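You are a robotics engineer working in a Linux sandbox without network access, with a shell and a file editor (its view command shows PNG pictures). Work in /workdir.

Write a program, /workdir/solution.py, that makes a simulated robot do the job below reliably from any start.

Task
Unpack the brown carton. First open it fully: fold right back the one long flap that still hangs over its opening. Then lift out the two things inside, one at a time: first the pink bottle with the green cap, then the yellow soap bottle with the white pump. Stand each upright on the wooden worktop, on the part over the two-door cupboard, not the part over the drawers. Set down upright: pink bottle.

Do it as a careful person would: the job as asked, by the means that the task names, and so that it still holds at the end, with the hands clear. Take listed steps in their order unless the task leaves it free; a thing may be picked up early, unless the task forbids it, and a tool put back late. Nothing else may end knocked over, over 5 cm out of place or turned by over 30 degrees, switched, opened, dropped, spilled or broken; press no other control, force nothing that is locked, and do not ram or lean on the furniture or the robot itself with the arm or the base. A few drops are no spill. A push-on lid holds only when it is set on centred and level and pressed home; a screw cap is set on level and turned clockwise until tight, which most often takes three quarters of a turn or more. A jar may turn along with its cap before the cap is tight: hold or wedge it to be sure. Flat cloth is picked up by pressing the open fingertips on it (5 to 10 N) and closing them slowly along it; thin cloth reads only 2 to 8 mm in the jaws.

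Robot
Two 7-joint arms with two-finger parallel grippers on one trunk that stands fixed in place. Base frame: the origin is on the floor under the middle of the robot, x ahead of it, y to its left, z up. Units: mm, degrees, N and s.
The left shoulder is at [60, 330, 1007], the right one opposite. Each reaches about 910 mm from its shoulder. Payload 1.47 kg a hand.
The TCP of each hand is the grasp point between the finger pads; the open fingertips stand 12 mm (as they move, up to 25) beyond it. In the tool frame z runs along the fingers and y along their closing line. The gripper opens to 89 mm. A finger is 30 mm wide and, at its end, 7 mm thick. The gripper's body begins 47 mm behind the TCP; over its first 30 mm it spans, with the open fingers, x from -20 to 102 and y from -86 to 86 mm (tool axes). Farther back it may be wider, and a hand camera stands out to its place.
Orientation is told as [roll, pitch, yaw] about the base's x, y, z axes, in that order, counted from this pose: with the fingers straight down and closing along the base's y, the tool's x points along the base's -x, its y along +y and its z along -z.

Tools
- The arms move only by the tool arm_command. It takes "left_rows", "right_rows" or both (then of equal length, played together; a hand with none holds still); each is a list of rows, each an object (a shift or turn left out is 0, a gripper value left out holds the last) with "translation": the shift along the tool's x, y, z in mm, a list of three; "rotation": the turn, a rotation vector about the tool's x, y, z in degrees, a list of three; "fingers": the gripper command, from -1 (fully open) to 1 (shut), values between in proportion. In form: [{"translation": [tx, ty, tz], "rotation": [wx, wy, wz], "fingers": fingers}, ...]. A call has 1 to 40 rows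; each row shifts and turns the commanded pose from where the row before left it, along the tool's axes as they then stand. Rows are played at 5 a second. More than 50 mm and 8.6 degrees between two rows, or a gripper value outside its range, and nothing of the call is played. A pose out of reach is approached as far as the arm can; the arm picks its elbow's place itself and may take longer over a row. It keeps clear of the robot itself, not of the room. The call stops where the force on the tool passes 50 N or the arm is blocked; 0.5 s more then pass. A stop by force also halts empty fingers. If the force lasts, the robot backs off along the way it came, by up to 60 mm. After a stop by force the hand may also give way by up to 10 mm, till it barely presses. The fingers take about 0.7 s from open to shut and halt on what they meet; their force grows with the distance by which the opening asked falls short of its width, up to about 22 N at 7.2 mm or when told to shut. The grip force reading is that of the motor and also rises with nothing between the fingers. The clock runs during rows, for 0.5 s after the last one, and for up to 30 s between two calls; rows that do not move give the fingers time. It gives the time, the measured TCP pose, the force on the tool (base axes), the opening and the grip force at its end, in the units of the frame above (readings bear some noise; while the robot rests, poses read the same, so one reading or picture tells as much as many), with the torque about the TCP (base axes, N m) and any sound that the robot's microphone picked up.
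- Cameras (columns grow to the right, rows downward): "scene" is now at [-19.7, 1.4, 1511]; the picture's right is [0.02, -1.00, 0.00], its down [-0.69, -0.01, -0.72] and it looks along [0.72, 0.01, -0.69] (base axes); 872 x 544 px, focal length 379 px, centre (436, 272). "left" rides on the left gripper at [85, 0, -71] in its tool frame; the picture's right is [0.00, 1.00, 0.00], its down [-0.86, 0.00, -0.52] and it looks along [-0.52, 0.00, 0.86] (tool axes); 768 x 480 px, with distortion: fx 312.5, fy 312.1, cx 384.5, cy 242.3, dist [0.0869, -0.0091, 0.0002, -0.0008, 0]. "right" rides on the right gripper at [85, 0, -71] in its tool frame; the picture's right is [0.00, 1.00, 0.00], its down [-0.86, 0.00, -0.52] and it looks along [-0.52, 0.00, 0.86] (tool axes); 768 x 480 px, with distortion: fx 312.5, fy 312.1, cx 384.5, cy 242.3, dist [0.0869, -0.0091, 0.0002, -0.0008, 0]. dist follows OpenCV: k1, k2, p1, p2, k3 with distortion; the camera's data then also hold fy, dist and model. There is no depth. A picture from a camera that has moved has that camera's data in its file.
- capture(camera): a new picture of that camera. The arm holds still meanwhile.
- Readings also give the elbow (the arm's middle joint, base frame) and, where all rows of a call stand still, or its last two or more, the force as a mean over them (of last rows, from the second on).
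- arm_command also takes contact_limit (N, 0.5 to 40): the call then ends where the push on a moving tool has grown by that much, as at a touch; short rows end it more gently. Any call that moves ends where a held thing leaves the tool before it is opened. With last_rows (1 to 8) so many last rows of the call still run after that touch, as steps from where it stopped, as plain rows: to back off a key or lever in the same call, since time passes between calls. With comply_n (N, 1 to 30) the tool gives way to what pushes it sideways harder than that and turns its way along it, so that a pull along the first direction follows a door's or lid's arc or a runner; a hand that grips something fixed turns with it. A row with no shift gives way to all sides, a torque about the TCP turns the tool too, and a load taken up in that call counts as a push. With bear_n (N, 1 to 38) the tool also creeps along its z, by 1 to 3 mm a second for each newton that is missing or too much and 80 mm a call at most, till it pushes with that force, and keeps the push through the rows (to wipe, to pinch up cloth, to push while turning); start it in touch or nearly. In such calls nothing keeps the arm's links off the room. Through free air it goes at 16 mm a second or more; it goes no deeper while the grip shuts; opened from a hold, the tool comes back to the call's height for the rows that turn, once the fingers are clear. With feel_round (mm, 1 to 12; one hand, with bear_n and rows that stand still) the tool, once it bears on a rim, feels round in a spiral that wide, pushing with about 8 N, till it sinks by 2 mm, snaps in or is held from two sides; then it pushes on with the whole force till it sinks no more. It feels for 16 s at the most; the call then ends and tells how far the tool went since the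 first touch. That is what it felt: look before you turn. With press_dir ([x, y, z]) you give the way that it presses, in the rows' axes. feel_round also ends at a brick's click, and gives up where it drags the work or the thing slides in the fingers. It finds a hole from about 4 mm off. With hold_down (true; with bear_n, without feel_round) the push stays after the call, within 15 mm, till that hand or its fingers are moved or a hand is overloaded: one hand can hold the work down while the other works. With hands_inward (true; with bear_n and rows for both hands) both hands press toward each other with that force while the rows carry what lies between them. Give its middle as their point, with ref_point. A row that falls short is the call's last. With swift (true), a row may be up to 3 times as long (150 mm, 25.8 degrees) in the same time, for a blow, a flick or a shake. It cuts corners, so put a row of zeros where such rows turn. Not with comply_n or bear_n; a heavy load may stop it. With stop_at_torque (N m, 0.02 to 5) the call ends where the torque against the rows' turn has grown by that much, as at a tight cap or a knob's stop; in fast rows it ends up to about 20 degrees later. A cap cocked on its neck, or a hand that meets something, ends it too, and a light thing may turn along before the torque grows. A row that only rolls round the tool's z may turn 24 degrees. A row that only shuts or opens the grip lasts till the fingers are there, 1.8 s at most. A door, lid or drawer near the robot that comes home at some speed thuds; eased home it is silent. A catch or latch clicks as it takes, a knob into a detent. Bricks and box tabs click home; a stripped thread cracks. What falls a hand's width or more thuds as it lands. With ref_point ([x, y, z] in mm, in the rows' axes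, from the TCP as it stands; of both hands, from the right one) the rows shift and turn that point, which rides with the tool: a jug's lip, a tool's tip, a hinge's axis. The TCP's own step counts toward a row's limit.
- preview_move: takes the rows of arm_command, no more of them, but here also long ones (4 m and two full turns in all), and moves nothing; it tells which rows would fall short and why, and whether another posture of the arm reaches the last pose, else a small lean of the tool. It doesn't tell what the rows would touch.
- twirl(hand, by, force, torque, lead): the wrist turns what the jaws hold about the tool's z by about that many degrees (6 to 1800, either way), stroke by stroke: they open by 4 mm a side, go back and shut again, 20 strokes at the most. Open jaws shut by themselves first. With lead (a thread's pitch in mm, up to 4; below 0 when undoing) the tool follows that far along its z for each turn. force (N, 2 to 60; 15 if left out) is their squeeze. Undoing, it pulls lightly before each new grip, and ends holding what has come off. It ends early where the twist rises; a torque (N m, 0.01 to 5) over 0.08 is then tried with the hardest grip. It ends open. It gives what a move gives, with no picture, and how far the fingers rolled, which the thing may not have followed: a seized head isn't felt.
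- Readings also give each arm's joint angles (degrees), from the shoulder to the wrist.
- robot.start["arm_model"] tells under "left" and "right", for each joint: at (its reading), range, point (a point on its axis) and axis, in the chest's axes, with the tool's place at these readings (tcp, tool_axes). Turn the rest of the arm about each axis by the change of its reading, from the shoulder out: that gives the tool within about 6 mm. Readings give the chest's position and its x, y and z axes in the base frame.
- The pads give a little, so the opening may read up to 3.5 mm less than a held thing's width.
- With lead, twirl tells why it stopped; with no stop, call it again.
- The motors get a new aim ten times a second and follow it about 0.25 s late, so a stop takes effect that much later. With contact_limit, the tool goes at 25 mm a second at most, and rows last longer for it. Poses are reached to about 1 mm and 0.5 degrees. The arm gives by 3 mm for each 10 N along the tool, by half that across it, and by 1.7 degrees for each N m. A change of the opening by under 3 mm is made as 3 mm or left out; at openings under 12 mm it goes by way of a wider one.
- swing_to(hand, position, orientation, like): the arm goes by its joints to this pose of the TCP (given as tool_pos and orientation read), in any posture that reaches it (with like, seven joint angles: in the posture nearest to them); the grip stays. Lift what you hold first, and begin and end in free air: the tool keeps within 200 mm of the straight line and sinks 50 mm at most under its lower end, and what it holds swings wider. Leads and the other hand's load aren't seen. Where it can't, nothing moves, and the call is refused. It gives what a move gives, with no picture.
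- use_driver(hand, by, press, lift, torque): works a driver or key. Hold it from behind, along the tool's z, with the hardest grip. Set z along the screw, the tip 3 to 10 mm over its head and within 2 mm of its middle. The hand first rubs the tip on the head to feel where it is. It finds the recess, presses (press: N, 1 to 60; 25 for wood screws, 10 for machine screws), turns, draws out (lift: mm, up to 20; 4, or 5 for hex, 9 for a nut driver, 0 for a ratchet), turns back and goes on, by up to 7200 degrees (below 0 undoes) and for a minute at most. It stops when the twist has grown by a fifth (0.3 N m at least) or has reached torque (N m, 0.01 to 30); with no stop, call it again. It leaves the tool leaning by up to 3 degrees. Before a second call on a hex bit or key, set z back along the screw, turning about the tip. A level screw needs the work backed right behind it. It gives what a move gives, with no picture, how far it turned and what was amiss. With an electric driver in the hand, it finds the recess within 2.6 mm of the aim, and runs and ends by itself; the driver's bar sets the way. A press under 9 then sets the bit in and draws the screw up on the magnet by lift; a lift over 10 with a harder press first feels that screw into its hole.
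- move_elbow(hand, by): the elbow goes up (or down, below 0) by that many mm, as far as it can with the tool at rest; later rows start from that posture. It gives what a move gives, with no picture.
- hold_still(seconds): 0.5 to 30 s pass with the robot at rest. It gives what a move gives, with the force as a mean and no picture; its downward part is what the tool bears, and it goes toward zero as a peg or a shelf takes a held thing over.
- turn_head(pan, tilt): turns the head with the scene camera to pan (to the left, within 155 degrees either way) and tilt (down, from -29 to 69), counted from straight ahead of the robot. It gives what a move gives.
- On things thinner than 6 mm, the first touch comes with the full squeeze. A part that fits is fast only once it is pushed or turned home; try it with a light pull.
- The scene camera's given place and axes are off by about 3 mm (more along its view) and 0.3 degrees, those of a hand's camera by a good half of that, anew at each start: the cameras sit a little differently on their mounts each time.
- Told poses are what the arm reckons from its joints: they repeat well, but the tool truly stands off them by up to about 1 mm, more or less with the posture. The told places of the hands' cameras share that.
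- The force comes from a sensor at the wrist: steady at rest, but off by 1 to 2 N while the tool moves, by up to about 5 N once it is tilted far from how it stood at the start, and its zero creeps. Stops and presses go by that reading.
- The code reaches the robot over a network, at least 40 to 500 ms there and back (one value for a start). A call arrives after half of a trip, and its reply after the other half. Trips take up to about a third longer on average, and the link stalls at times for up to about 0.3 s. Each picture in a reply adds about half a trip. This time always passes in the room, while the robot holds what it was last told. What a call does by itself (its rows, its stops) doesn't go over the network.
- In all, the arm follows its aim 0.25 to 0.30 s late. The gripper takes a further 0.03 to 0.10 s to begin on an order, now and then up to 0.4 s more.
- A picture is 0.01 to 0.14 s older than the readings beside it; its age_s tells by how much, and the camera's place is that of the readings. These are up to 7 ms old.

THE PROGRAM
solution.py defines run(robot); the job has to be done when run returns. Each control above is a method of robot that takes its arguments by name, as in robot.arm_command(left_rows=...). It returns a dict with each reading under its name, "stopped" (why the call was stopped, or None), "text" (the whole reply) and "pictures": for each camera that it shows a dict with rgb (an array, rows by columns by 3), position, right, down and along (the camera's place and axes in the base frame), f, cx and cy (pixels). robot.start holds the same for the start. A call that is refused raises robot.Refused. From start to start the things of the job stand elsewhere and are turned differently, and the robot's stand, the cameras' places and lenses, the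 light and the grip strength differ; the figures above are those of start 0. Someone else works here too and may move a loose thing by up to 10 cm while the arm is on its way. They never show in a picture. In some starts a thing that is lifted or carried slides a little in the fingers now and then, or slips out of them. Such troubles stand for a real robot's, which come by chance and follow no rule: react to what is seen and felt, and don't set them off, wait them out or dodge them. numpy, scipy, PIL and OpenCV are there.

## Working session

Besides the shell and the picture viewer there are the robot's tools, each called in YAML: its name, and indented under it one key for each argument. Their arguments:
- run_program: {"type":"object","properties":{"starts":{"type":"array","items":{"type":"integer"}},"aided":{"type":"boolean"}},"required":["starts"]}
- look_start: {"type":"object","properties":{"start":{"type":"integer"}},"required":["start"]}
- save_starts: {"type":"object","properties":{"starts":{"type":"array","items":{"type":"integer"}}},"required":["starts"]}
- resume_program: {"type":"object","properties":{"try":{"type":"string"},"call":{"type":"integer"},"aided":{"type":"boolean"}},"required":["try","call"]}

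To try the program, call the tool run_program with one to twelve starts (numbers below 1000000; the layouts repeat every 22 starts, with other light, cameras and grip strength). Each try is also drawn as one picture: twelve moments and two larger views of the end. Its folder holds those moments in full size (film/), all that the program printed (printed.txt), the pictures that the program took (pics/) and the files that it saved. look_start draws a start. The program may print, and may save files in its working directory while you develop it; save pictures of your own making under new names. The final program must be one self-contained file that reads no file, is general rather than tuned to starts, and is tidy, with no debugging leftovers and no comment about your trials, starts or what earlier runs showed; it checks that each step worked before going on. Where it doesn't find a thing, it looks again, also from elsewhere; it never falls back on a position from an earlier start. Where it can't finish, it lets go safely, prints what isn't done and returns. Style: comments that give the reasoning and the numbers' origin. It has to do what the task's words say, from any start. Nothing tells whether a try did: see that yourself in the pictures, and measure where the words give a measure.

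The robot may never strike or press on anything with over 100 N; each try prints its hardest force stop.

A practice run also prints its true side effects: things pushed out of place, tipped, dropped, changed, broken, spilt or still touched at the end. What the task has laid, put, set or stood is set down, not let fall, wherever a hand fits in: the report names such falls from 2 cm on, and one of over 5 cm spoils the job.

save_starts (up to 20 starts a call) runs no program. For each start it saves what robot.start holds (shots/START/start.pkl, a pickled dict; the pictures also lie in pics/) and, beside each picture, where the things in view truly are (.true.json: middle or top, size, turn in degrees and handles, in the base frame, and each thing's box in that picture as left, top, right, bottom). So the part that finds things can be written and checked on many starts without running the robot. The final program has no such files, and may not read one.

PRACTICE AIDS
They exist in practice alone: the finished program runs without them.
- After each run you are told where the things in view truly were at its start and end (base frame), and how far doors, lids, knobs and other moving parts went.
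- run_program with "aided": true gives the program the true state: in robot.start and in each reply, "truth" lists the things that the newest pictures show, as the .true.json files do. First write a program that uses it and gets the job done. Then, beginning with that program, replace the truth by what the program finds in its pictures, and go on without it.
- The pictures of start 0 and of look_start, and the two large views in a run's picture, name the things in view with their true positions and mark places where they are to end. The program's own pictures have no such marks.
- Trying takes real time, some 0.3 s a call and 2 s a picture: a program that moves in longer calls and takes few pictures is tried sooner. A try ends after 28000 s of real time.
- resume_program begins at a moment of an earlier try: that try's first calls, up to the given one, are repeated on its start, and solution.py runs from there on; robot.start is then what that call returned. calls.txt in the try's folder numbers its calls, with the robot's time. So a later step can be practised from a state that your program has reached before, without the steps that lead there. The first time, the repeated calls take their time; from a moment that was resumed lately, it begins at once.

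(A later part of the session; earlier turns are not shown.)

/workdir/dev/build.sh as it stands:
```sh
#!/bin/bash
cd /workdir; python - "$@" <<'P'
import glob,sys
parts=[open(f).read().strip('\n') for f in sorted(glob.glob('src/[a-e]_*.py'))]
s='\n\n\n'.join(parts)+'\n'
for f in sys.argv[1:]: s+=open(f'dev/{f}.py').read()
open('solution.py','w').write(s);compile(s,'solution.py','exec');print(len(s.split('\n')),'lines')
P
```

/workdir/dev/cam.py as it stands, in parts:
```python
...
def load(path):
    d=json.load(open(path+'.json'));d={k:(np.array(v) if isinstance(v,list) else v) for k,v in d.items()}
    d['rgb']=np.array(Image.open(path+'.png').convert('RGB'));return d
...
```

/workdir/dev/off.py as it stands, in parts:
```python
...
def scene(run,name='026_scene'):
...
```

run_program:
  starts: [174,175,176,177,178,179,180,181,182,183,184,185]

```text
start 174: the program ran to its end; ended at 124 s after 77 calls; force stops 0; side effects: none; picture: runs/038_start174/film.png
truly, at the start (base frame, mm): right outer carton flap middle [712.0, -50.0, 1076.0], turned to 35.0 degrees (shut 0.0, open 170.0); conditioner bottle middle [666.0, 0.0, 972.0], turned 0.0 degrees; hand soap bottle middle [666.0, -100.0, 945.0], turned 0.0 degrees; left outer carton flap middle [552.0, -50.0, 1060.0], turned to 170.0 degrees (shut 0.0, open 170.0); conditioner bottle flip lid middle [666.0, 0.0, 1075.0], turned to -0.0 degrees (shut 0.0, open 150.0); soap pump middle [660.0, -104.0, 1033.0], slid to -0.0 (shut 0.0, open 13.0); front inner carton flap middle [666.0, -201.0, 1056.0], turned to 170.0 degrees (shut 0.0, open 170.0); rear inner carton flap middle [666.0, 101.0, 1056.0], turned to 170.0 degrees (shut 0.0, open 170.0)
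truly, at the end (base frame, mm): right outer carton flap middle [780.0, -50.0, 1060.0], turned to 170.0 degrees (shut 0.0, open 170.0); conditioner bottle middle [739.0, 204.0, 967.0], turned 12.0 degrees; hand soap bottle middle [596.0, -307.0, 940.0], turned -25.0 degrees; soap pump middle [589.0, -308.0, 1028.0], slid to -0.0 (shut 0.0, open 13.0); front inner carton flap middle [666.0, -201.0, 1056.0], turned to 170.0 degrees (shut 0.0, open 170.0)
truly, parts that move: right outer carton flap turns from 0 (shut) to 170 (open) degrees: 35 at the start, 35 to 170 on the way, 170 at the end; left outer carton flap turns from 0 (shut) to 170 (open) degrees: 170 at the start, 170 to 170 on the way, 170 at the end; conditioner bottle flip lid turns from 0 (shut) to 150 (open) degrees: -0 at the start, -0 to -0 on the way, -0 at the end; soap pump slides from 0 (shut) to 13 (open) mm: -0 at the start, -0 to -0 on the way, -0 at the end; front inner carton flap turns from 0 (shut) to 170 (open) degrees: 170 at the start, 170 to 170 on the way, 170 at the end; rear inner carton flap turns from 0 (shut) to 170 (open) degrees: 170 at the start, 170 to 170 on the way, 170 at the end; spray bottle trigger turns from 0 (shut) to 20 (open) degrees: -0 at the start, -0 to -0 on the way, -0 at the end; ink pad lid turns from 0 (shut) to 180 (open) degrees: 180 at the start, 180 to 180 on the way, 180 at the end
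The pink bottle slipped out of the fingers; taking it again.
Done: the carton is open and both bottles stand on the worktop over the cupboard.

start 175: the program ran to its end; ended at 117 s after 66 calls; force stops 0; side effects: none; picture: runs/038_start175/film.png
truly, at the start (base frame, mm): right outer carton flap middle [805.0, -50.0, 1076.0], turned to 35.0 degrees (shut 0.0, open 170.0); conditioner bottle middle [759.0, 0.0, 972.0], turned 0.0 degrees; hand soap bottle middle [759.0, -100.0, 945.0], turned 0.0 degrees; left outer carton flap middle [645.0, -50.0, 1060.0], turned to 170.0 degrees (shut 0.0, open 170.0); rear inner carton flap middle [759.0, 101.0, 1056.0], turned to 170.0 degrees (shut 0.0, open 170.0); front inner carton flap middle [759.0, -201.0, 1056.0], turned to 170.0 degrees (shut 0.0, open 170.0); conditioner bottle flip lid middle [759.0, 0.0, 1075.0], turned to -0.0 degrees (shut 0.0, open 150.0)
truly, at the end (base frame, mm): right outer carton flap middle [873.0, -50.0, 1060.0], turned to 170.0 degrees (shut 0.0, open 170.0); conditioner bottle middle [756.0, 199.0, 967.0], turned 14.0 degrees; hand soap bottle middle [607.0, -226.0, 940.0], turned -20.0 degrees; soap pump middle [600.0, -228.0, 1028.0], slid to -0.0 (shut 0.0, open 13.0)
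truly, parts that move: right outer carton flap turns from 0 (shut) to 170 (open) degrees: 35 at the start, 35 to 170 on the way, 170 at the end; left outer carton flap turns from 0 (shut) to 170 (open) degrees: 170 at the start, 170 to 170 on the way, 170 at the end; rear inner carton flap turns from 0 (shut) to 170 (open) degrees: 170 at the start, 170 to 170 on the way, 170 at the end; front inner carton flap turns from 0 (shut) to 170 (open) degrees: 170 at the start, 170 to 170 on the way, 170 at the end; conditioner bottle flip lid turns from 0 (shut) to 150 (open) degrees: -0 at the start, -0 to 0.1 on the way, -0 at the end; soap pump slides from 0 (shut) to 13 (open) mm: -0 at the start, -0 to -0 on the way, -0 at the end; spray bottle trigger turns from 0 (shut) to 20 (open) degrees: -0 at the start, -0 to -0 on the way, -0 at the end; ink pad lid turns from 0 (shut) to 180 (open) degrees: 180 at the start, 180 to 180 on the way, 180 at the end
Done: the carton is open and both bottles stand on the worktop over the cupboard.

start 176: the program ran to its end; ended at 119 s after 66 calls; force stops 0; side effects: none; picture: runs/038_start176/film.png
truly, at the start (base frame, mm): right outer carton flap middle [664.0, -100.0, 1076.0], turned to 35.0 degrees (shut 0.0, open 170.0); conditioner bottle middle [618.0, -50.0, 972.0], turned 0.0 degrees; hand soap bottle middle [618.0, -150.0, 945.0], turned 0.0 degrees; left outer carton flap middle [504.0, -100.0, 1060.0], turned to 170.0 degrees (shut 0.0, open 170.0); rear inner carton flap middle [618.0, 51.0, 1056.0], turned to 170.0 degrees (shut 0.0, open 170.0); front inner carton flap middle [618.0, -251.0, 1056.0], turned to 170.0 degrees (shut 0.0, open 170.0); conditioner bottle flip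 lid middle [618.0, -50.0, 1075.0], turned to -0.0 degrees (shut 0.0, open 150.0); soap pump middle [612.0, -154.0, 1033.0], slid to -0.0 (shut 0.0, open 13.0); printed carton middle [618.0, -100.0, 961.0], turned 0.0 degrees
truly, at the end (base frame, mm): right outer carton flap middle [732.0, -100.0, 1060.0], turned to 170.0 degrees (shut 0.0, open 170.0); conditioner bottle middle [741.0, 156.0, 967.0], turned 19.0 degrees; hand soap bottle middle [590.0, -373.0, 940.0], turned -28.0 degrees; soap pump middle [583.0, -374.0, 1028.0], slid to -0.0 (shut 0.0, open 13.0); front inner carton flap middle [618.0, -251.0, 1056.0], turned to 170.0 degrees (shut 0.0, open 170.0); left outer carton flap middle [504.0, -100.0, 1060.0], turned to 170.0 degrees (shut 0.0, open 170.0)
truly, parts that move: right outer carton flap turns from 0 (shut) to 170 (open) degrees: 35 at the start, 35 to 170 on the way, 170 at the end; left outer carton flap turns from 0 (shut) to 170 (open) degrees: 170 at the start, 170 to 170 on the way, 170 at the end; rear inner carton flap turns from 0 (shut) to 170 (open) degrees: 170 at the start, 170 to 170 on the way, 170 at the end; front inner carton flap turns from 0 (shut) to 170 (open) degrees: 170 at the start, 170 to 170 on the way, 170 at the end; conditioner bottle flip lid turns from 0 (shut) to 150 (open) degrees: -0 at the start, -0 to -0 on the way, -0 at the end; soap pump slides from 0 (shut) to 13 (open) mm: -0 at the start, -0 to -0 on the way, -0 at the end; spray bottle trigger turns from 0 (shut) to 20 (open) degrees: -0 at the start, -0 to -0 on the way, -0 at the end; ink pad lid turns from 0 (shut) to 180 (open) degrees: 180 at the start, 180 to 180 on the way, 180 at the end
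Done: the carton is open and both bottles stand on the worktop over the cupboard.

start 177: the program ran to its end; ended at 120 s after 66 calls; force stops 0; side effects: none; picture: runs/038_start177/film.png
truly, at the start (base frame, mm): right outer carton flap middle [733.0, -50.0, 1076.0], turned to 35.0 degrees (shut 0.0, open 170.0); conditioner bottle middle [687.0, 0.0, 972.0], turned 0.0 degrees; hand soap bottle middle [687.0, -100.0, 945.0], turned 0.0 degrees; left outer carton flap middle [573.0, -50.0, 1060.0], turned to 170.0 degrees (shut 0.0, open 170.0); rear inner carton flap middle [687.0, 101.0, 1056.0], turned to 170.0 degrees (shut 0.0, open 170.0); conditioner bottle flip lid middle [687.0, 0.0, 1075.0], turned to -0.0 degrees (shut 0.0, open 150.0)
truly, at the end (base frame, mm): right outer carton flap middle [801.0, -50.0, 1060.0], turned to 170.0 degrees (shut 0.0, open 170.0); conditioner bottle middle [739.0, 196.0, 967.0], turned 15.0 degrees; hand soap bottle middle [623.0, -308.0, 940.0], turned -26.0 degrees; soap pump middle [616.0, -309.0, 1028.0], slid to -0.0 (shut 0.0, open 13.0)
truly, parts that move: right outer carton flap turns from 0 (shut) to 170 (open) degrees: 35 at the start, 35 to 170 on the way, 170 at the end; left outer carton flap turns from 0 (shut) to 170 (open) degrees: 170 at the start, 170 to 170 on the way, 170 at the end; rear inner carton flap turns from 0 (shut) to 170 (open) degrees: 170 at the start, 170 to 170 on the way, 170 at the end; conditioner bottle flip lid turns from 0 (shut) to 150 (open) degrees: -0 at the start, -0 to 0.1 on the way, -0 at the end; soap pump slides from 0 (shut) to 13 (open) mm: -0 at the start, -0 to -0 on the way, -0 at the end; front inner carton flap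 turns from 0 (shut) to 170 (open) degrees: 170 at the start, 170 to 170 on the way, 170 at the end; spray bottle trigger turns from 0 (shut) to 20 (open) degrees: -0 at the start, -0 to -0 on the way, -0 at the end; ink pad lid turns from 0 (shut) to 180 (open) degrees: 180 at the start, 180 to 180 on the way, 180 at the end
Done: the carton is open and both bottles stand on the worktop over the cupboard.

start 178: the program ran to its end; ended at 217 s after 125 calls; force stops 0; side effects: hand soap tipped; hand soap on the floor; picture: runs/038_start178/film.png
truly, at the start (base frame, mm): right outer carton flap middle [713.0, -100.0, 1076.0], turned to 35.0 degrees (shut 0.0, open 170.0); conditioner bottle middle [667.0, -50.0, 972.0], turned 0.0 degrees; hand soap bottle middle [667.0, -150.0, 945.0], turned 0.0 degrees; left outer carton flap middle [553.0, -100.0, 1060.0], turned to 170.0 degrees (shut 0.0, open 170.0); rear inner carton flap middle [667.0, 51.0, 1056.0], turned to 170.0 degrees (shut 0.0, open 170.0); conditioner bottle flip lid middle [667.0, -50.0, 1075.0], turned to -0.0 degrees (shut 0.0, open 150.0); soap pump middle [661.0, -154.0, 1033.0], slid to -0.0 (shut 0.0, open 13.0)
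truly, at the end (base frame, mm): right outer carton flap middle [781.0, -100.0, 1060.0], turned to 170.0 degrees (shut 0.0, open 170.0); conditioner bottle middle [735.0, 147.0, 967.0], turned 6.0 degrees; hand soap bottle middle [-806.0, -426.0, 27.0], turned -12.0 degrees; front inner carton flap middle [667.0, -251.0, 1056.0], turned to 170.0 degrees (shut 0.0, open 170.0); left outer carton flap middle [553.0, -100.0, 1060.0], turned to 170.0 degrees (shut 0.0, open 170.0)
truly, parts that move: right outer carton flap turns from 0 (shut) to 170 (open) degrees: 35 at the start, 35 to 170 on the way, 170 at the end; left outer carton flap turns from 0 (shut) to 170 (open) degrees: 170 at the start, 170 to 170 on the way, 170 at the end; rear inner carton flap turns from 0 (shut) to 170 (open) degrees: 170 at the start, 170 to 170 on the way, 170 at the end; conditioner bottle flip lid turns from 0 (shut) to 150 (open) degrees: -0 at the start, -0 to 0.1 on the way, -0 at the end; soap pump slides from 0 (shut) to 13 (open) mm: -0 at the start, -0 to -0 on the way, -0 at the end; front inner carton flap turns from 0 (shut) to 170 (open) degrees: 170 at the start, 170 to 170 on the way, 170 at the end; spray bottle trigger turns from 0 (shut) to 20 (open) degrees: -0 at the start, -0 to -0 on the way, -0 at the end; ink pad lid turns from 0 (shut) to 180 (open) degrees: 180 at the start, 180 to 180 on the way, 180 at the end
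The soap bottle slipped out of the fingers; taking it again.
The soap bottle slipped out of the fingers; taking it again.
The soap bottle slipped out of the fingers; taking it again.
Looking for it, as the soap bottle slipped out of the fingers.
Stopped, as the soap bottle isn't seen standing in the carton. Not done: stand the soap bottle on the worktop.

start 179: the program ran to its end; ended at 116 s after 66 calls; force stops 0; side effects: none; picture: runs/038_start179/film.png
truly, at the start (base frame, mm): right outer carton flap middle [747.0, -50.0, 1076.0], turned to 35.0 degrees (shut 0.0, open 170.0); conditioner bottle middle [701.0, 0.0, 972.0], turned 0.0 degrees; hand soap bottle middle [701.0, -100.0, 945.0], turned 0.0 degrees; left outer carton flap middle [587.0, -50.0, 1060.0], turned to 170.0 degrees (shut 0.0, open 170.0); rear inner carton flap middle [701.0, 101.0, 1056.0], turned to 170.0 degrees (shut 0.0, open 170.0); conditioner bottle flip lid middle [701.0, 0.0, 1075.0], turned to -0.0 degrees (shut 0.0, open 150.0); soap pump middle [695.0, -104.0, 1033.0], slid to -0.0 (shut 0.0, open 13.0)
truly, at the end (base frame, mm): right outer carton flap middle [815.0, -50.0, 1060.0], turned to 170.0 degrees (shut 0.0, open 170.0); conditioner bottle middle [791.0, 195.0, 967.0], turned 13.0 degrees; hand soap bottle middle [650.0, -315.0, 940.0], turned -26.0 degrees; soap pump middle [644.0, -316.0, 1028.0], slid to -0.0 (shut 0.0, open 13.0)
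truly, parts that move: right outer carton flap turns from 0 (shut) to 170 (open) degrees: 35 at the start, 35 to 170 on the way, 170 at the end; left outer carton flap turns from 0 (shut) to 170 (open) degrees: 170 at the start, 170 to 170 on the way, 170 at the end; rear inner carton flap turns from 0 (shut) to 170 (open) degrees: 170 at the start, 170 to 170 on the way, 170 at the end; conditioner bottle flip lid turns from 0 (shut) to 150 (open) degrees: -0 at the start, -0 to -0 on the way, -0 at the end; soap pump slides from 0 (shut) to 13 (open) mm: -0 at the start, -0 to -0 on the way, -0 at the end; front inner carton flap turns from 0 (shut) to 170 (open) degrees: 170 at the start, 170 to 170 on the way, 170 at the end; spray bottle trigger turns from 0 (shut) to 20 (open) degrees: -0 at the start, -0 to -0 on the way, -0 at the end; ink pad lid turns from 0 (shut) to 180 (open) degrees: 180 at the start, 180 to 180 on the way, 180 at the end
Done: the carton is open and both bottles stand on the worktop over the cupboard.

start 180: the program ran to its end; ended at 112 s after 66 calls; force stops 0; side effects: none; picture: runs/038_start180/film.png
truly, at the start (base frame, mm): right outer carton flap middle [706.0, -50.0, 1076.0], turned to 35.0 degrees (shut 0.0, open 170.0); conditioner bottle middle [660.0, 0.0, 972.0], turned 0.0 degrees; hand soap bottle middle [660.0, -100.0, 945.0], turned 0.0 degrees; left outer carton flap middle [546.0, -50.0, 1060.0], turned to 170.0 degrees (shut 0.0, open 170.0); front inner carton flap middle [660.0, -201.0, 1056.0], turned to 170.0 degrees (shut 0.0, open 170.0); soap pump middle [654.0, -104.0, 1033.0], slid to -0.0 (shut 0.0, open 13.0); conditioner bottle flip lid middle [660.0, 0.0, 1075.0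], turned to -0.0 degrees (shut 0.0, open 150.0); rear inner carton flap middle [660.0, 101.0, 1056.0], turned to 170.0 degrees (shut 0.0, open 170.0)
truly, at the end (base frame, mm): right outer carton flap middle [774.0, -50.0, 1060.0], turned to 170.0 degrees (shut 0.0, open 170.0); conditioner bottle middle [732.0, 202.0, 967.0], turned 16.0 degrees; hand soap bottle middle [595.0, -308.0, 940.0], turned -28.0 degrees; soap pump middle [588.0, -309.0, 1028.0], slid to -0.0 (shut 0.0, open 13.0); front inner carton flap middle [660.0, -201.0, 1056.0], turned to 170.0 degrees (shut 0.0, open 170.0)
truly, parts that move: right outer carton flap turns from 0 (shut) to 170 (open) degrees: 35 at the start, 35 to 170 on the way, 170 at the end; left outer carton flap turns from 0 (shut) to 170 (open) degrees: 170 at the start, 170 to 170 on the way, 170 at the end; front inner carton flap turns from 0 (shut) to 170 (open) degrees: 170 at the start, 170 to 170 on the way, 170 at the end; soap pump slides from 0 (shut) to 13 (open) mm: -0 at the start, -0 to -0 on the way, -0 at the end; conditioner bottle flip lid turns from 0 (shut) to 150 (open) degrees: -0 at the start, -0 to -0 on the way, -0 at the end; rear inner carton flap turns from 0 (shut) to 170 (open) degrees: 170 at the start, 170 to 170 on the way, 170 at the end; spray bottle trigger turns from 0 (shut) to 20 (open) degrees: -0 at the start, -0 to -0 on the way, -0 at the end; ink pad lid turns from 0 (shut) to 180 (open) degrees: 180 at the start, 180 to 180 on the way, 180 at the end
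Done: the carton is open and both bottles stand on the worktop over the cupboard.

start 181: the program ran to its end; ended at 123 s after 66 calls; force stops 0; side effects: none; picture: runs/038_start181/film.png
truly, at the start (base frame, mm): right outer carton flap middle [664.0, -50.0, 1076.0], turned to 35.0 degrees (shut 0.0, open 170.0); conditioner bottle middle [618.0, 0.0, 972.0], turned 0.0 degrees; hand soap bottle middle [618.0, -100.0, 945.0], turned 0.0 degrees; left outer carton flap middle [504.0, -50.0, 1060.0], turned to 170.0 degrees (shut 0.0, open 170.0); front inner carton flap middle [618.0, -201.0, 1056.0], turned to 170.0 degrees (shut 0.0, open 170.0); soap pump middle [612.0, -104.0, 1033.0], slid to -0.0 (shut 0.0, open 13.0); conditioner bottle flip lid middle [618.0, 0.0, 1075.0], turned to -0.0 degrees (shut 0.0, open 150.0); rear inner carton flap middle [618.0, 101.0, 1056.0], turned to 170.0 degrees (shut 0.0, open 170.0); printed carton middle [618.0, -50.0, 961.0], turned 0.0 degrees
truly, at the end (base frame, mm): right outer carton flap middle [732.0, -50.0, 1060.0], turned to 170.0 degrees (shut 0.0, open 170.0); conditioner bottle middle [736.0, 228.0, 967.0], turned 15.0 degrees; hand soap bottle middle [590.0, -329.0, 940.0], turned -29.0 degrees; soap pump middle [583.0, -329.0, 1028.0], slid to -0.0 (shut 0.0, open 13.0); front inner carton flap middle [618.0, -201.0, 1056.0], turned to 170.0 degrees (shut 0.0, open 170.0); left outer carton flap middle [504.0, -50.0, 1060.0], turned to 170.0 degrees (shut 0.0, open 170.0)
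truly, parts that move: right outer carton flap turns from 0 (shut) to 170 (open) degrees: 35 at the start, 35 to 170 on the way, 170 at the end; left outer carton flap turns from 0 (shut) to 170 (open) degrees: 170 at the start, 170 to 170 on the way, 170 at the end; front inner carton flap turns from 0 (shut) to 170 (open) degrees: 170 at the start, 170 to 170 on the way, 170 at the end; soap pump slides from 0 (shut) to 13 (open) mm: -0 at the start, -0 to -0 on the way, -0 at the end; conditioner bottle flip lid turns from 0 (shut) to 150 (open) degrees: -0 at the start, -0 to -0 on the way, -0 at the end; rear inner carton flap turns from 0 (shut) to 170 (open) degrees: 170 at the start, 170 to 170 on the way, 170 at the end; spray bottle trigger turns from 0 (shut) to 20 (open) degrees: -0 at the start, -0 to -0 on the way, -0 at the end; ink pad lid turns from 0 (shut) to 180 (open) degrees: 180 at the start, 180 to 180 on the way, 180 at the end
Done: the carton is open and both bottles stand on the worktop over the cupboard.

start 182: the program ran to its end; ended at 110 s after 66 calls; force stops 0; side effects: none; picture: runs/038_start182/film.png
truly, at the start (base frame, mm): right outer carton flap middle [649.0, -50.0, 1076.0], turned to 35.0 degrees (shut 0.0, open 170.0); conditioner bottle middle [603.0, 0.0, 972.0], turned 0.0 degrees; hand soap bottle middle [603.0, -100.0, 945.0], turned 0.0 degrees; left outer carton flap middle [489.0, -50.0, 1060.0], turned to 170.0 degrees (shut 0.0, open 170.0); front inner carton flap middle [603.0, -201.0, 1056.0], turned to 170.0 degrees (shut 0.0, open 170.0); rear inner carton flap middle [603.0, 101.0, 1056.0], turned to 170.0 degrees (shut 0.0, open 170.0); soap pump middle [597.0, -104.0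, 1033.0], slid to -0.0 (shut 0.0, open 13.0); conditioner bottle flip lid middle [603.0, 0.0, 1075.0], turned to -0.0 degrees (shut 0.0, open 150.0); printed carton middle [603.0, -50.0, 961.0], turned 0.0 degrees
truly, at the end (base frame, mm): right outer carton flap middle [717.0, -50.0, 1060.0], turned to 170.0 degrees (shut 0.0, open 170.0); conditioner bottle middle [737.0, 238.0, 967.0], turned 18.0 degrees; hand soap bottle middle [581.0, -320.0, 940.0], turned -29.0 degrees; soap pump middle [574.0, -321.0, 1028.0], slid to -0.0 (shut 0.0, open 13.0); front inner carton flap middle [603.0, -201.0, 1056.0], turned to 170.0 degrees (shut 0.0, open 170.0); left outer carton flap middle [489.0, -50.0, 1060.0], turned to 170.0 degrees (shut 0.0, open 170.0); rear inner carton flap middle [603.0, 101.0, 1056.0], turned to 170.0 degrees (shut 0.0, open 170.0)
truly, parts that move: right outer carton flap turns from 0 (shut) to 170 (open) degrees: 35 at the start, 35 to 170 on the way, 170 at the end; left outer carton flap turns from 0 (shut) to 170 (open) degrees: 170 at the start, 170 to 170 on the way, 170 at the end; front inner carton flap turns from 0 (shut) to 170 (open) degrees: 170 at the start, 170 to 170 on the way, 170 at the end; rear inner carton flap turns from 0 (shut) to 170 (open) degrees: 170 at the start, 170 to 170 on the way, 170 at the end; soap pump slides from 0 (shut) to 13 (open) mm: -0 at the start, -0 to -0 on the way, -0 at the end; conditioner bottle flip lid turns from 0 (shut) to 150 (open) degrees: -0 at the start, -0 to 0.1 on the way, -0 at the end; spray bottle trigger turns from 0 (shut) to 20 (open) degrees: -0 at the start, -0 to -0 on the way, -0 at the end; ink pad lid turns from 0 (shut) to 180 (open) degrees: 180 at the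 start, 180 to 180 on the way, 180 at the end
Done: the carton is open and both bottles stand on the worktop over the cupboard.

start 183: the program ran to its end; ended at 116 s after 66 calls; force stops 0; side effects: none; picture: runs/038_start183/film.png
truly, at the start (base frame, mm): right outer carton flap middle [732.0, 0.0, 1076.0], turned to 35.0 degrees (shut 0.0, open 170.0); conditioner bottle middle [686.0, 50.0, 972.0], turned 0.0 degrees; hand soap bottle middle [686.0, -50.0, 945.0], turned 0.0 degrees; left outer carton flap middle [572.0, 0.0, 1060.0], turned to 170.0 degrees (shut 0.0, open 170.0); front inner carton flap middle [686.0, -151.0, 1056.0], turned to 170.0 degrees (shut 0.0, open 170.0); soap pump middle [680.0, -54.0, 1033.0], slid to -0.0 (shut 0.0, open 13.0); rear inner carton flap middle [686.0, 151.0, 1056.0], turned to 170.0 degrees (shut 0.0, open 170.0); conditioner bottle flip lid middle [686.0, 50.0, 1075.0], turned to -0.0 degrees (shut 0.0, open 150.0)
truly, at the end (base frame, mm): right outer carton flap middle [800.0, 0.0, 1060.0], turned to 170.0 degrees (shut 0.0, open 170.0); conditioner bottle middle [742.0, 248.0, 967.0], turned 17.0 degrees; hand soap bottle middle [623.0, -251.0, 940.0], turned -21.0 degrees; soap pump middle [616.0, -252.0, 1028.0], slid to -0.0 (shut 0.0, open 13.0)
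truly, parts that move: right outer carton flap turns from 0 (shut) to 170 (open) degrees: 35 at the start, 35 to 170 on the way, 170 at the end; left outer carton flap turns from 0 (shut) to 170 (open) degrees: 170 at the start, 170 to 170 on the way, 170 at the end; front inner carton flap turns from 0 (shut) to 170 (open) degrees: 170 at the start, 170 to 170 on the way, 170 at the end; soap pump slides from 0 (shut) to 13 (open) mm: -0 at the start, -0 to -0 on the way, -0 at the end; rear inner carton flap turns from 0 (shut) to 170 (open) degrees: 170 at the start, 170 to 170 on the way, 170 at the end; conditioner bottle flip lid turns from 0 (shut) to 150 (open) degrees: -0 at the start, -0 to 0.1 on the way, -0 at the end; spray bottle trigger turns from 0 (shut) to 20 (open) degrees: -0 at the start, -0 to -0 on the way, -0 at the end; ink pad lid turns from 0 (shut) to 180 (open) degrees: 180 at the start, 180 to 180 on the way, 180 at the end
Done: the carton is open and both bottles stand on the worktop over the cupboard.

start 184: the program ran to its end; ended at 148 s after 66 calls; force stops 0; side effects: none; picture: runs/038_start184/film.png
truly, at the start (base frame, mm): right outer carton flap middle [776.0, 21.0, 1076.0], turned to 35.0 degrees (shut 0.0, open 170.0); conditioner bottle middle [730.0, 71.0, 972.0], turned 0.0 degrees; hand soap bottle middle [730.0, -29.0, 945.0], turned 0.0 degrees; left outer carton flap middle [616.0, 21.0, 1060.0], turned to 170.0 degrees (shut 0.0, open 170.0); front inner carton flap middle [730.0, -130.0, 1056.0], turned to 170.0 degrees (shut 0.0, open 170.0); conditioner bottle flip lid middle [730.0, 71.0, 1075.0], turned to -0.0 degrees (shut 0.0, open 150.0); rear inner carton flap middle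 [730.0, 172.0, 1056.0], turned to 170.0 degrees (shut 0.0, open 170.0); soap pump middle [724.0, -33.0, 1033.0], slid to -0.0 (shut 0.0, open 13.0)
truly, at the end (base frame, mm): right outer carton flap middle [844.0, 21.0, 1060.0], turned to 170.0 degrees (shut 0.0, open 170.0); conditioner bottle middle [733.0, 270.0, 967.0], turned 19.0 degrees; hand soap bottle middle [686.0, -237.0, 940.0], turned -18.0 degrees; soap pump middle [680.0, -239.0, 1028.0], slid to -0.0 (shut 0.0, open 13.0)
truly, parts that move: right outer carton flap turns from 0 (shut) to 170 (open) degrees: 35 at the start, 35 to 170 on the way, 170 at the end; left outer carton flap turns from 0 (shut) to 170 (open) degrees: 170 at the start, 170 to 170 on the way, 170 at the end; front inner carton flap turns from 0 (shut) to 170 (open) degrees: 170 at the start, 170 to 170 on the way, 170 at the end; conditioner bottle flip lid turns from 0 (shut) to 150 (open) degrees: -0 at the start, -0 to 0.1 on the way, -0 at the end; rear inner carton flap turns from 0 (shut) to 170 (open) degrees: 170 at the start, 170 to 170 on the way, 170 at the end; soap pump slides from 0 (shut) to 13 (open) mm: -0 at the start, -0 to -0 on the way, -0 at the end; spray bottle trigger turns from 0 (shut) to 20 (open) degrees: -0 at the start, -0 to -0 on the way, -0 at the end; ink pad lid turns from 0 (shut) to 180 (open) degrees: 180 at the start, 180 to 180 on the way, 180 at the end
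Done: the carton is open and both bottles stand on the worktop over the cupboard.

start 185: the program ran to its end; ended at 140 s after 66 calls; force stops 0; side effects: none; picture: runs/038_start185/film.png
truly, at the start (base frame, mm): right outer carton flap middle [776.0, 29.0, 1076.0], turned to 35.0 degrees (shut 0.0, open 170.0); conditioner bottle middle [730.0, 79.0, 972.0], turned 0.0 degrees; hand soap bottle middle [730.0, -21.0, 945.0], turned 0.0 degrees; left outer carton flap middle [616.0, 29.0, 1060.0], turned to 170.0 degrees (shut 0.0, open 170.0); front inner carton flap middle [730.0, -122.0, 1056.0], turned to 170.0 degrees (shut 0.0, open 170.0); soap pump middle [724.0, -25.0, 1033.0], slid to -0.0 (shut 0.0, open 13.0); rear inner carton flap middle [730.0, 180.0, 1056.0], turned to 170.0 degrees (shut 0.0, open 170.0); conditioner bottle flip lid middle [730.0, 79.0, 1075.0], turned to -0.0 degrees (shut 0.0, open 150.0)
truly, at the end (base frame, mm): right outer carton flap middle [844.0, 29.0, 1060.0], turned to 170.0 degrees (shut 0.0, open 170.0); conditioner bottle middle [733.0, 275.0, 967.0], turned 24.0 degrees; hand soap bottle middle [688.0, -222.0, 940.0], turned -17.0 degrees
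truly, parts that move: right outer carton flap turns from 0 (shut) to 170 (open) degrees: 35 at the start, 35 to 170 on the way, 170 at the end; left outer carton flap turns from 0 (shut) to 170 (open) degrees: 170 at the start, 170 to 170 on the way, 170 at the end; front inner carton flap turns from 0 (shut) to 170 (open) degrees: 170 at the start, 170 to 170 on the way, 170 at the end; soap pump slides from 0 (shut) to 13 (open) mm: -0 at the start, -0 to -0 on the way, -0 at the end; rear inner carton flap turns from 0 (shut) to 170 (open) degrees: 170 at the start, 170 to 170 on the way, 170 at the end; conditioner bottle flip lid turns from 0 (shut) to 150 (open) degrees: -0 at the start, -0 to -0 on the way, -0 at the end; spray bottle trigger turns from 0 (shut) to 20 (open) degrees: -0 at the start, -0 to -0 on the way, -0 at the end; ink pad lid turns from 0 (shut) to 180 (open) degrees: 180 at the start, 180 to 180 on the way, 180 at the end
Done: the carton is open and both bottles stand on the worktop over the cupboard.
```

```bash
cd /workdir; ls runs/038_start178 runs/038_start178/pics | head -80 | tr '\n' ' '; echo; sed -n '40,125p' runs/038_start178/calls.txt | cut -c1-150
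```

```text
runs/038_start178: calls.txt film film.png pics printed.txt solution.py  runs/038_start178/pics: 000_left.json 000_left.png 000_right.json 000_right.png 000_scene.json 000_scene.png 010_scene.json 010_scene.png 012_right.json 012_right.png 015_right.json 015_right.png 023_right.json 023_right.png 025_scene.json 025_scene.png 026_scene.json 026_scene.png 028_left.json 028_left.png 031_left.json 031_left.png 035_left.json 035_left.png 037_left.json 037_left.png 039_left.json 039_left.png 040_scene.json 040_scene.png 042_scene.json 042_scene.png 051_scene.json 051_scene.png 052_scene.json 052_scene.png 054_right.json 054_right.png 057_right.json 057_right.png 072_right.json 072_right.png 074_right.json 074_right.png 089_right.json 089_right.png 091_right.json 091_right.png 106_right.json 106_right.png 108_right.json 108_right.png 119_scene.json 119_scene.png 121_scene.json 121_scene.png 129_scene.json 129_scene.png 131_right.json 131_right.png 133_right.json 133_right.png 136_right.json 136_right.png 138_right.json 138_right.png 140_right.json 140_right.png 143_right.json 143_right.png 145_right.json 
40 72.1 s arm_command
41 75.2 s arm_command
42 75.4 s capture
43 75.7 s capture
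44 78.7 s arm_command
45 78.9 s capture
46 82.1 s arm_command
47 82.3 s capture
48 86.2 s arm_command
49 87.8 s arm_command
50 88.9 s arm_command
51 91.7 s arm_command
52 92.6 s arm_command
53 93.9 s arm_command
54 95.7 s arm_command
55 96.8 s arm_command
56 98.4 s arm_command
57 99.9 s arm_command
58 101.6 s arm_command
59 101.7 s capture
60 104.3 s arm_command
61 104.5 s capture
62 108.4 s arm_command
63 109.7 s arm_command
64 110.8 s arm_command
65 112.7 s arm_command
66 113.7 s arm_command
67 114.9 s arm_command
68 116.7 s arm_command
69 117.8 s arm_command
70 119.3 s arm_command
71 120.8 s arm_command
72 122.7 s arm_command
73 122.8 s capture
74 126.2 s arm_command
75 126.4 s capture
76 130.2 s arm_command
77 131.6 s arm_command
78 132.9 s arm_command
79 135.8 s arm_command
80 136.7 s arm_command
81 138.0 s arm_command
82 139.8 s arm_command
83 140.9 s arm_command
84 142.5 s arm_command
85 143.9 s arm_command
86 146.6 s arm_command
87 146.9 s capture
88 150.4 s arm_command
89 150.6 s capture
90 154.7 s arm_command
91 156.0 s arm_command
92 157.1 s arm_command
93 159.9 s arm_command
94 160.8 s arm_command
95 162.3 s arm_command
96 163.8 s arm_command
97 165.6 s arm_command
98 165.7 s capture
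99 169.6 s arm_command
100 169.8 s capture
101 172.9 s arm_command
102 174.1 s arm_command
103 175.6 s arm_command
104 177.9 s arm_command
105 178.9 s arm_command
106 181.8 s arm_command
107 182.0 s capture
108 184.9 s arm_command
109 185.1 s capture
110 190.3 s arm_command
111 190.5 s capture
112 196.4 s arm_command
113 196.6 s capture
114 198.4 s arm_command
115 198.7 s capture
116 204.8 s arm_command
117 205.0 s capture
118 208.2 s arm_command
119 208.4 s capture
120 210.1 s arm_command
121 210.3 s capture
122 212.7 s arm_command
123 212.9 s capture
124 214.0 s arm_command
125 216.9 s arm_command
```

View /workdir/runs/038_start178/film.png

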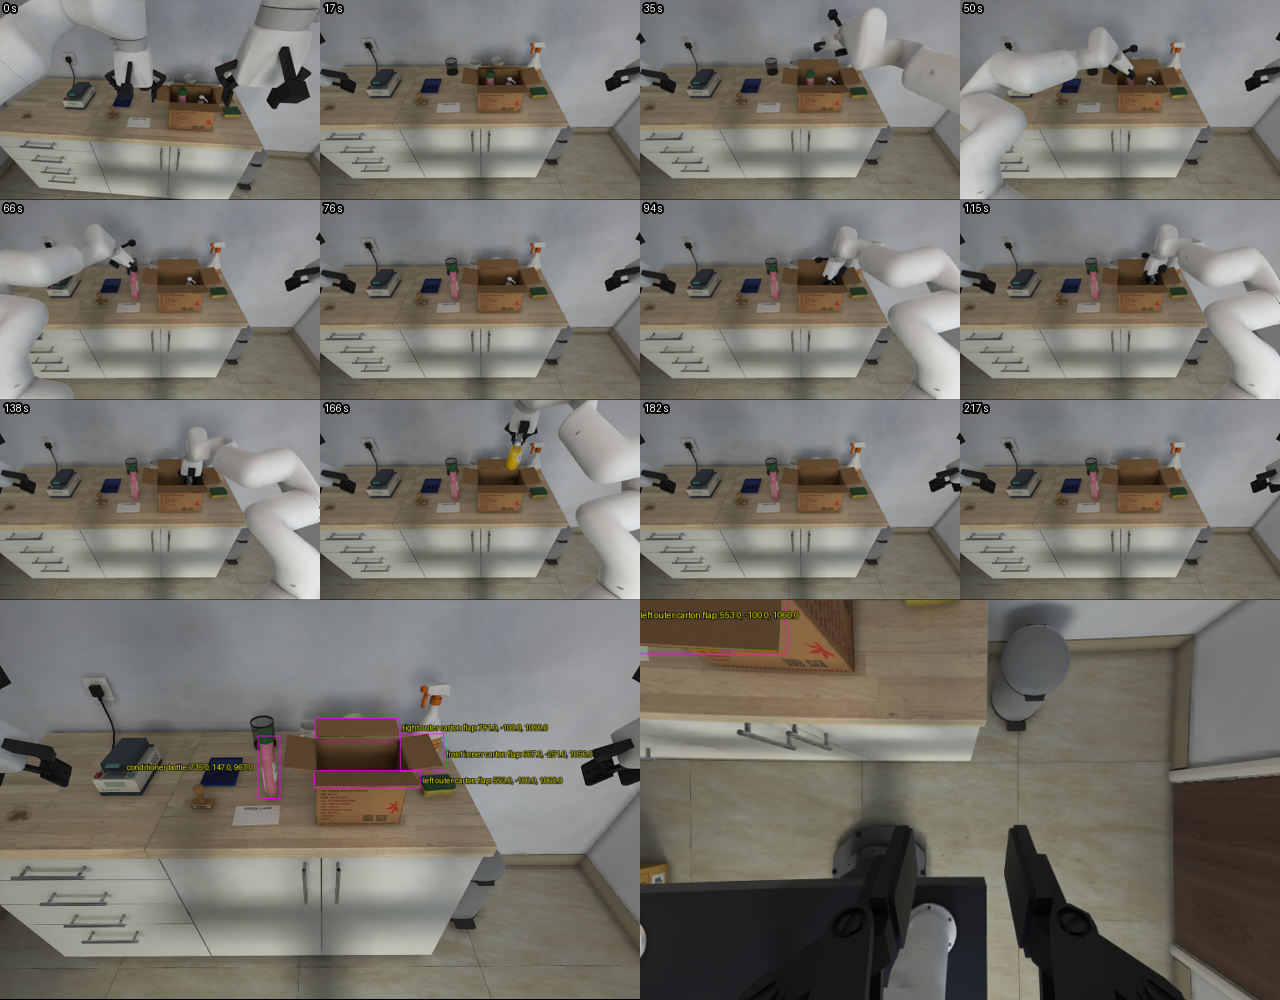

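```bash
cd /workdir; python - <<'P'
import cv2,numpy as np
d='runs/038_start178/pics/'
a=[cv2.resize(cv2.imread(d+n+'.png')[60:400,170:600],(344,272)) for n in ('057_right','074_right','091_right','108_right')]
b=[cv2.resize(cv2.imread(d+n+'.png')[y:y+180,x:x+305],(688,406),interpolation=cv2.INTER_CUBIC) for n,x,y in (('119_scene',420,60),('121_scene',500,170))]
cv2.imwrite('viz/s178.png',np.vstack([np.hstack(a),np.hstack(b)]))
P
```

```text
(no output)
```

View /workdir/viz/s178.png

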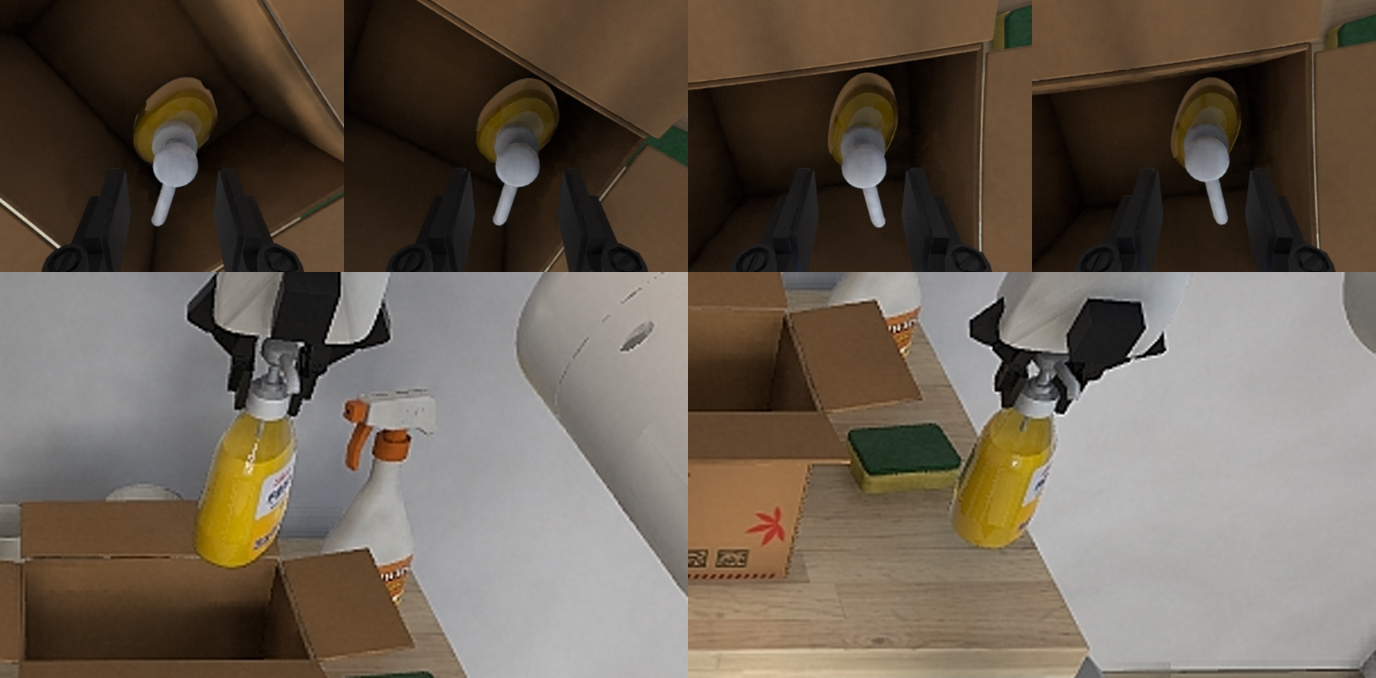

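```bash
cd /workdir; cp solution.py dev/solution_038.py; cat > solution.py <<'P'
def run(robot):
    s = robot.start
    print({k: s[k] for k in ('time_s', 'right_tool_pos', 'right_orientation', 'right_opening', 'right_force', 'stopped')})
    print(s['text'][-420:])
    for i in range(4):
        r = robot.capture(camera='scene')
        print(r.get('time_s'), [(t.get('name'), t.get('middle')) for t in (r.get('truth') or []) if 'hand soap' in str(t.get('name'))])
P
```

```text
(no output)
```

resume_program:
  try: "038_start178"
  call: 101
  aided: true

```text
start 178: the program ran to its end; ended at 174 s after 4 calls; force stops 0; side effects: hand soap tipped; hand soap on the floor; picture: runs/039_start178/film.png
truly, at the start (base frame, mm): right outer carton flap middle [713.0, -100.0, 1076.0], turned to 35.0 degrees (shut 0.0, open 170.0); conditioner bottle middle [667.0, -50.0, 972.0], turned 0.0 degrees; hand soap bottle middle [667.0, -150.0, 945.0], turned 0.0 degrees; left outer carton flap middle [553.0, -100.0, 1060.0], turned to 170.0 degrees (shut 0.0, open 170.0); rear inner carton flap middle [667.0, 51.0, 1056.0], turned to 170.0 degrees (shut 0.0, open 170.0); conditioner bottle flip lid middle [667.0, -50.0, 1075.0], turned to -0.0 degrees (shut 0.0, open 150.0); soap pump middle [661.0, -154.0, 1033.0], slid to -0.0 (shut 0.0, open 13.0)
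truly, at the end (base frame, mm): right outer carton flap middle [781.0, -100.0, 1060.0], turned to 170.0 degrees (shut 0.0, open 170.0); conditioner bottle middle [735.0, 147.0, 967.0], turned 6.0 degrees; front inner carton flap middle [667.0, -251.0, 1056.0], turned to 170.0 degrees (shut 0.0, open 170.0); sponge middle [737.0, -350.0, 886.0]; left outer carton flap middle [553.0, -100.0, 1060.0], turned to 170.0 degrees (shut 0.0, open 170.0); spray bottle trigger middle [875.0, -305.0, 1095.0], turned to -0.0 degrees (shut 0.0, open 20.0); spray bottle middle [887.0, -340.0, 1005.0], turned -70.0 degrees; printed carton middle [667.0, -100.0, 961.0], turned 0.0 degrees; rear inner carton flap middle [667.0, 51.0, 1056.0], turned to 170.0 degrees (shut 0.0, open 170.0)
truly, parts that move: right outer carton flap turns from 0 (shut) to 170 (open) degrees: 35 at the start, 35 to 170 on the way, 170 at the end; left outer carton flap turns from 0 (shut) to 170 (open) degrees: 170 at the start, 170 to 170 on the way, 170 at the end; rear inner carton flap turns from 0 (shut) to 170 (open) degrees: 170 at the start, 170 to 170 on the way, 170 at the end; conditioner bottle flip lid turns from 0 (shut) to 150 (open) degrees: -0 at the start, -0 to 0.1 on the way, -0 at the end; soap pump slides from 0 (shut) to 13 (open) mm: -0 at the start, -0 to -0 on the way, -0 at the end; front inner carton flap turns from 0 (shut) to 170 (open) degrees: 170 at the start, 170 to 170 on the way, 170 at the end; spray bottle trigger turns from 0 (shut) to 20 (open) degrees: -0 at the start, -0 to -0 on the way, -0 at the end; ink pad lid turns from 0 (shut) to 180 (open) degrees: 180 at the start, 180 to 180 on the way, 180 at the end
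{'time_s': 172.9, 'right_tool_pos': [596.8, -372.3, 1051.6], 'right_orientation': [0.2, 15.9, 169.4], 'right_opening': 30.4, 'right_force': [-0.1, -0.1, -0.6], 'stopped': "stopped in row 11 (right hand): the force on the tool changed by as much as was asked; the commanded pose now lies on the row's line, as far along as the tool got"}
.4, 108.8, -2.8, 56.3, 8.2]
right_elbow: [108.0, -333.9, 1300.9]
right joints allow a turn about the tool's z of: [160.0, -180.0]
chest position: [0.1, 0.0, 1006.9]
chest axes: [[1.0, 0.0, 0.0], [0.0, 1.0, 0.0], [0.0, 0.0, 1.0]]
head pan, tilt: [-0.1, 42.0]
stopped in row 11 (right hand): the force on the tool changed by as much as was asked; the commanded pose now lies on the row's line, as far along as the tool got
None [('hand soap bottle', None)]
None [('hand soap bottle', None)]
None [('hand soap bottle', None)]
None [('hand soap bottle', None)]
```

```bash
cd /workdir; cp dev/solution_038.py solution.py; ls runs/039_start178/pics | grep png | tail -8; python - <<'P'
import cv2,numpy as np,glob
fs=sorted(glob.glob('runs/039_start178/pics/*scene.png'))[-4:]
cv2.imwrite('viz/s178b.png',np.hstack([cv2.resize(cv2.imread(f)[150:544,480:800],(320,394)) for f in fs]))
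P
```

```text
127_scene.png
128_scene.png
129_scene.png
130_scene.png
```

View /workdir/viz/s178b.png

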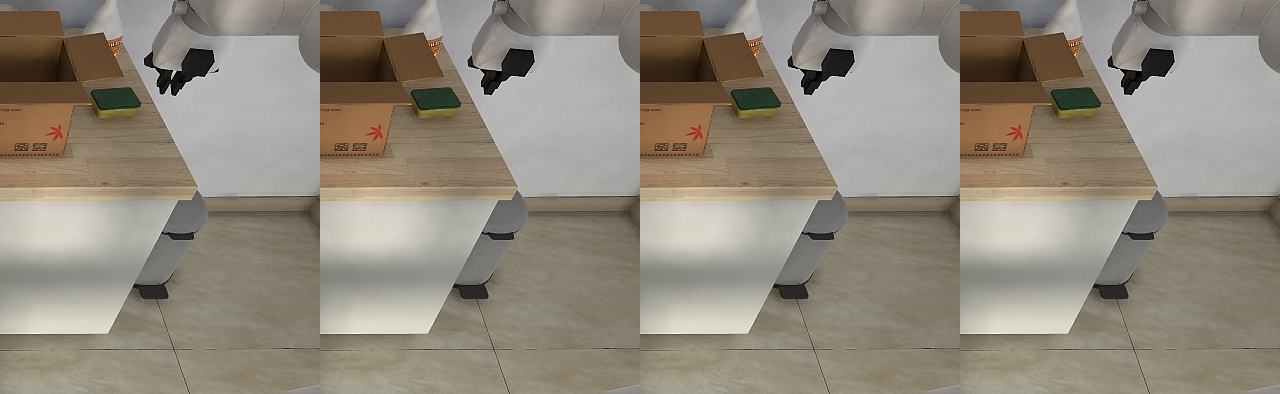

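```bash
cd /workdir; dev/build.sh; cmp solution.py runs/038_start174/solution.py && echo "solution.py is the tried one"; python - <<'P'
import cv2,numpy as np
ims=[]
for s in range(174,186):
    im=cv2.imread(f'runs/038_start{s}/film.png')[660:920,100:540].copy()
    cv2.putText(im,str(s),(5,20),0,0.7,(0,0,255),2); ims.append(im)
cv2.imwrite('viz/ends038.png',np.vstack([np.hstack(ims[i:i+3]) for i in range(0,12,3)]))
P
ls shots | head -30 | tr '\n' ' '; python - <<'P'
import json,glob
soap={174:(596,-307),175:(607,-226),176:(590,-373),177:(623,-308),179:(650,-315),180:(595,-308),181:(590,-329),182:(581,-320),183:(623,-251),184:(686,-237),185:(688,-222)}
pink={174:(739,204),175:(756,199),176:(741,156),177:(739,196),179:(791,195),180:(732,202),181:(736,228),182:(737,238),183:(742,248),184:(733,270),185:(733,275)}
print()
for s in soap:
    top=None
    for f in glob.glob(f'/workdir/shots/{s%22}/**/*.true.json',recursive=True):
        d=json.load(open(f)); d=d if isinstance(d,list) else next(v for v in d.values() if isinstance(v,list))
        for t in d:
            if 'supply cupboard worktop' in str(t.get('name','')): top=t
    if not top: print(s,'no truth'); continue
    c=top.get('top') or top.get('top_mm') or [v for k,v in top.items() if 'top' in k][0]
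    m=lambda p: round(min(280-abs(p[0]-c[0]),446-abs(p[1]-c[1])))
    print(s,c,'middle inside the cupboard top by: pink',m(pink[s]),'soap',m(soap[s]))
P
```

```text
1698 lines
solution.py is the tried one
0 1 10 11 12 13 14 15 16 17 18 19 2 20 21 22 23 24 25 26 27 28 29 3 30 31 32 33 34 35 
174 no truth
175 no truth
176 no truth
177 no truth
179 no truth
180 no truth
181 no truth
182 no truth
183 no truth
184 no truth
185 no truth
```

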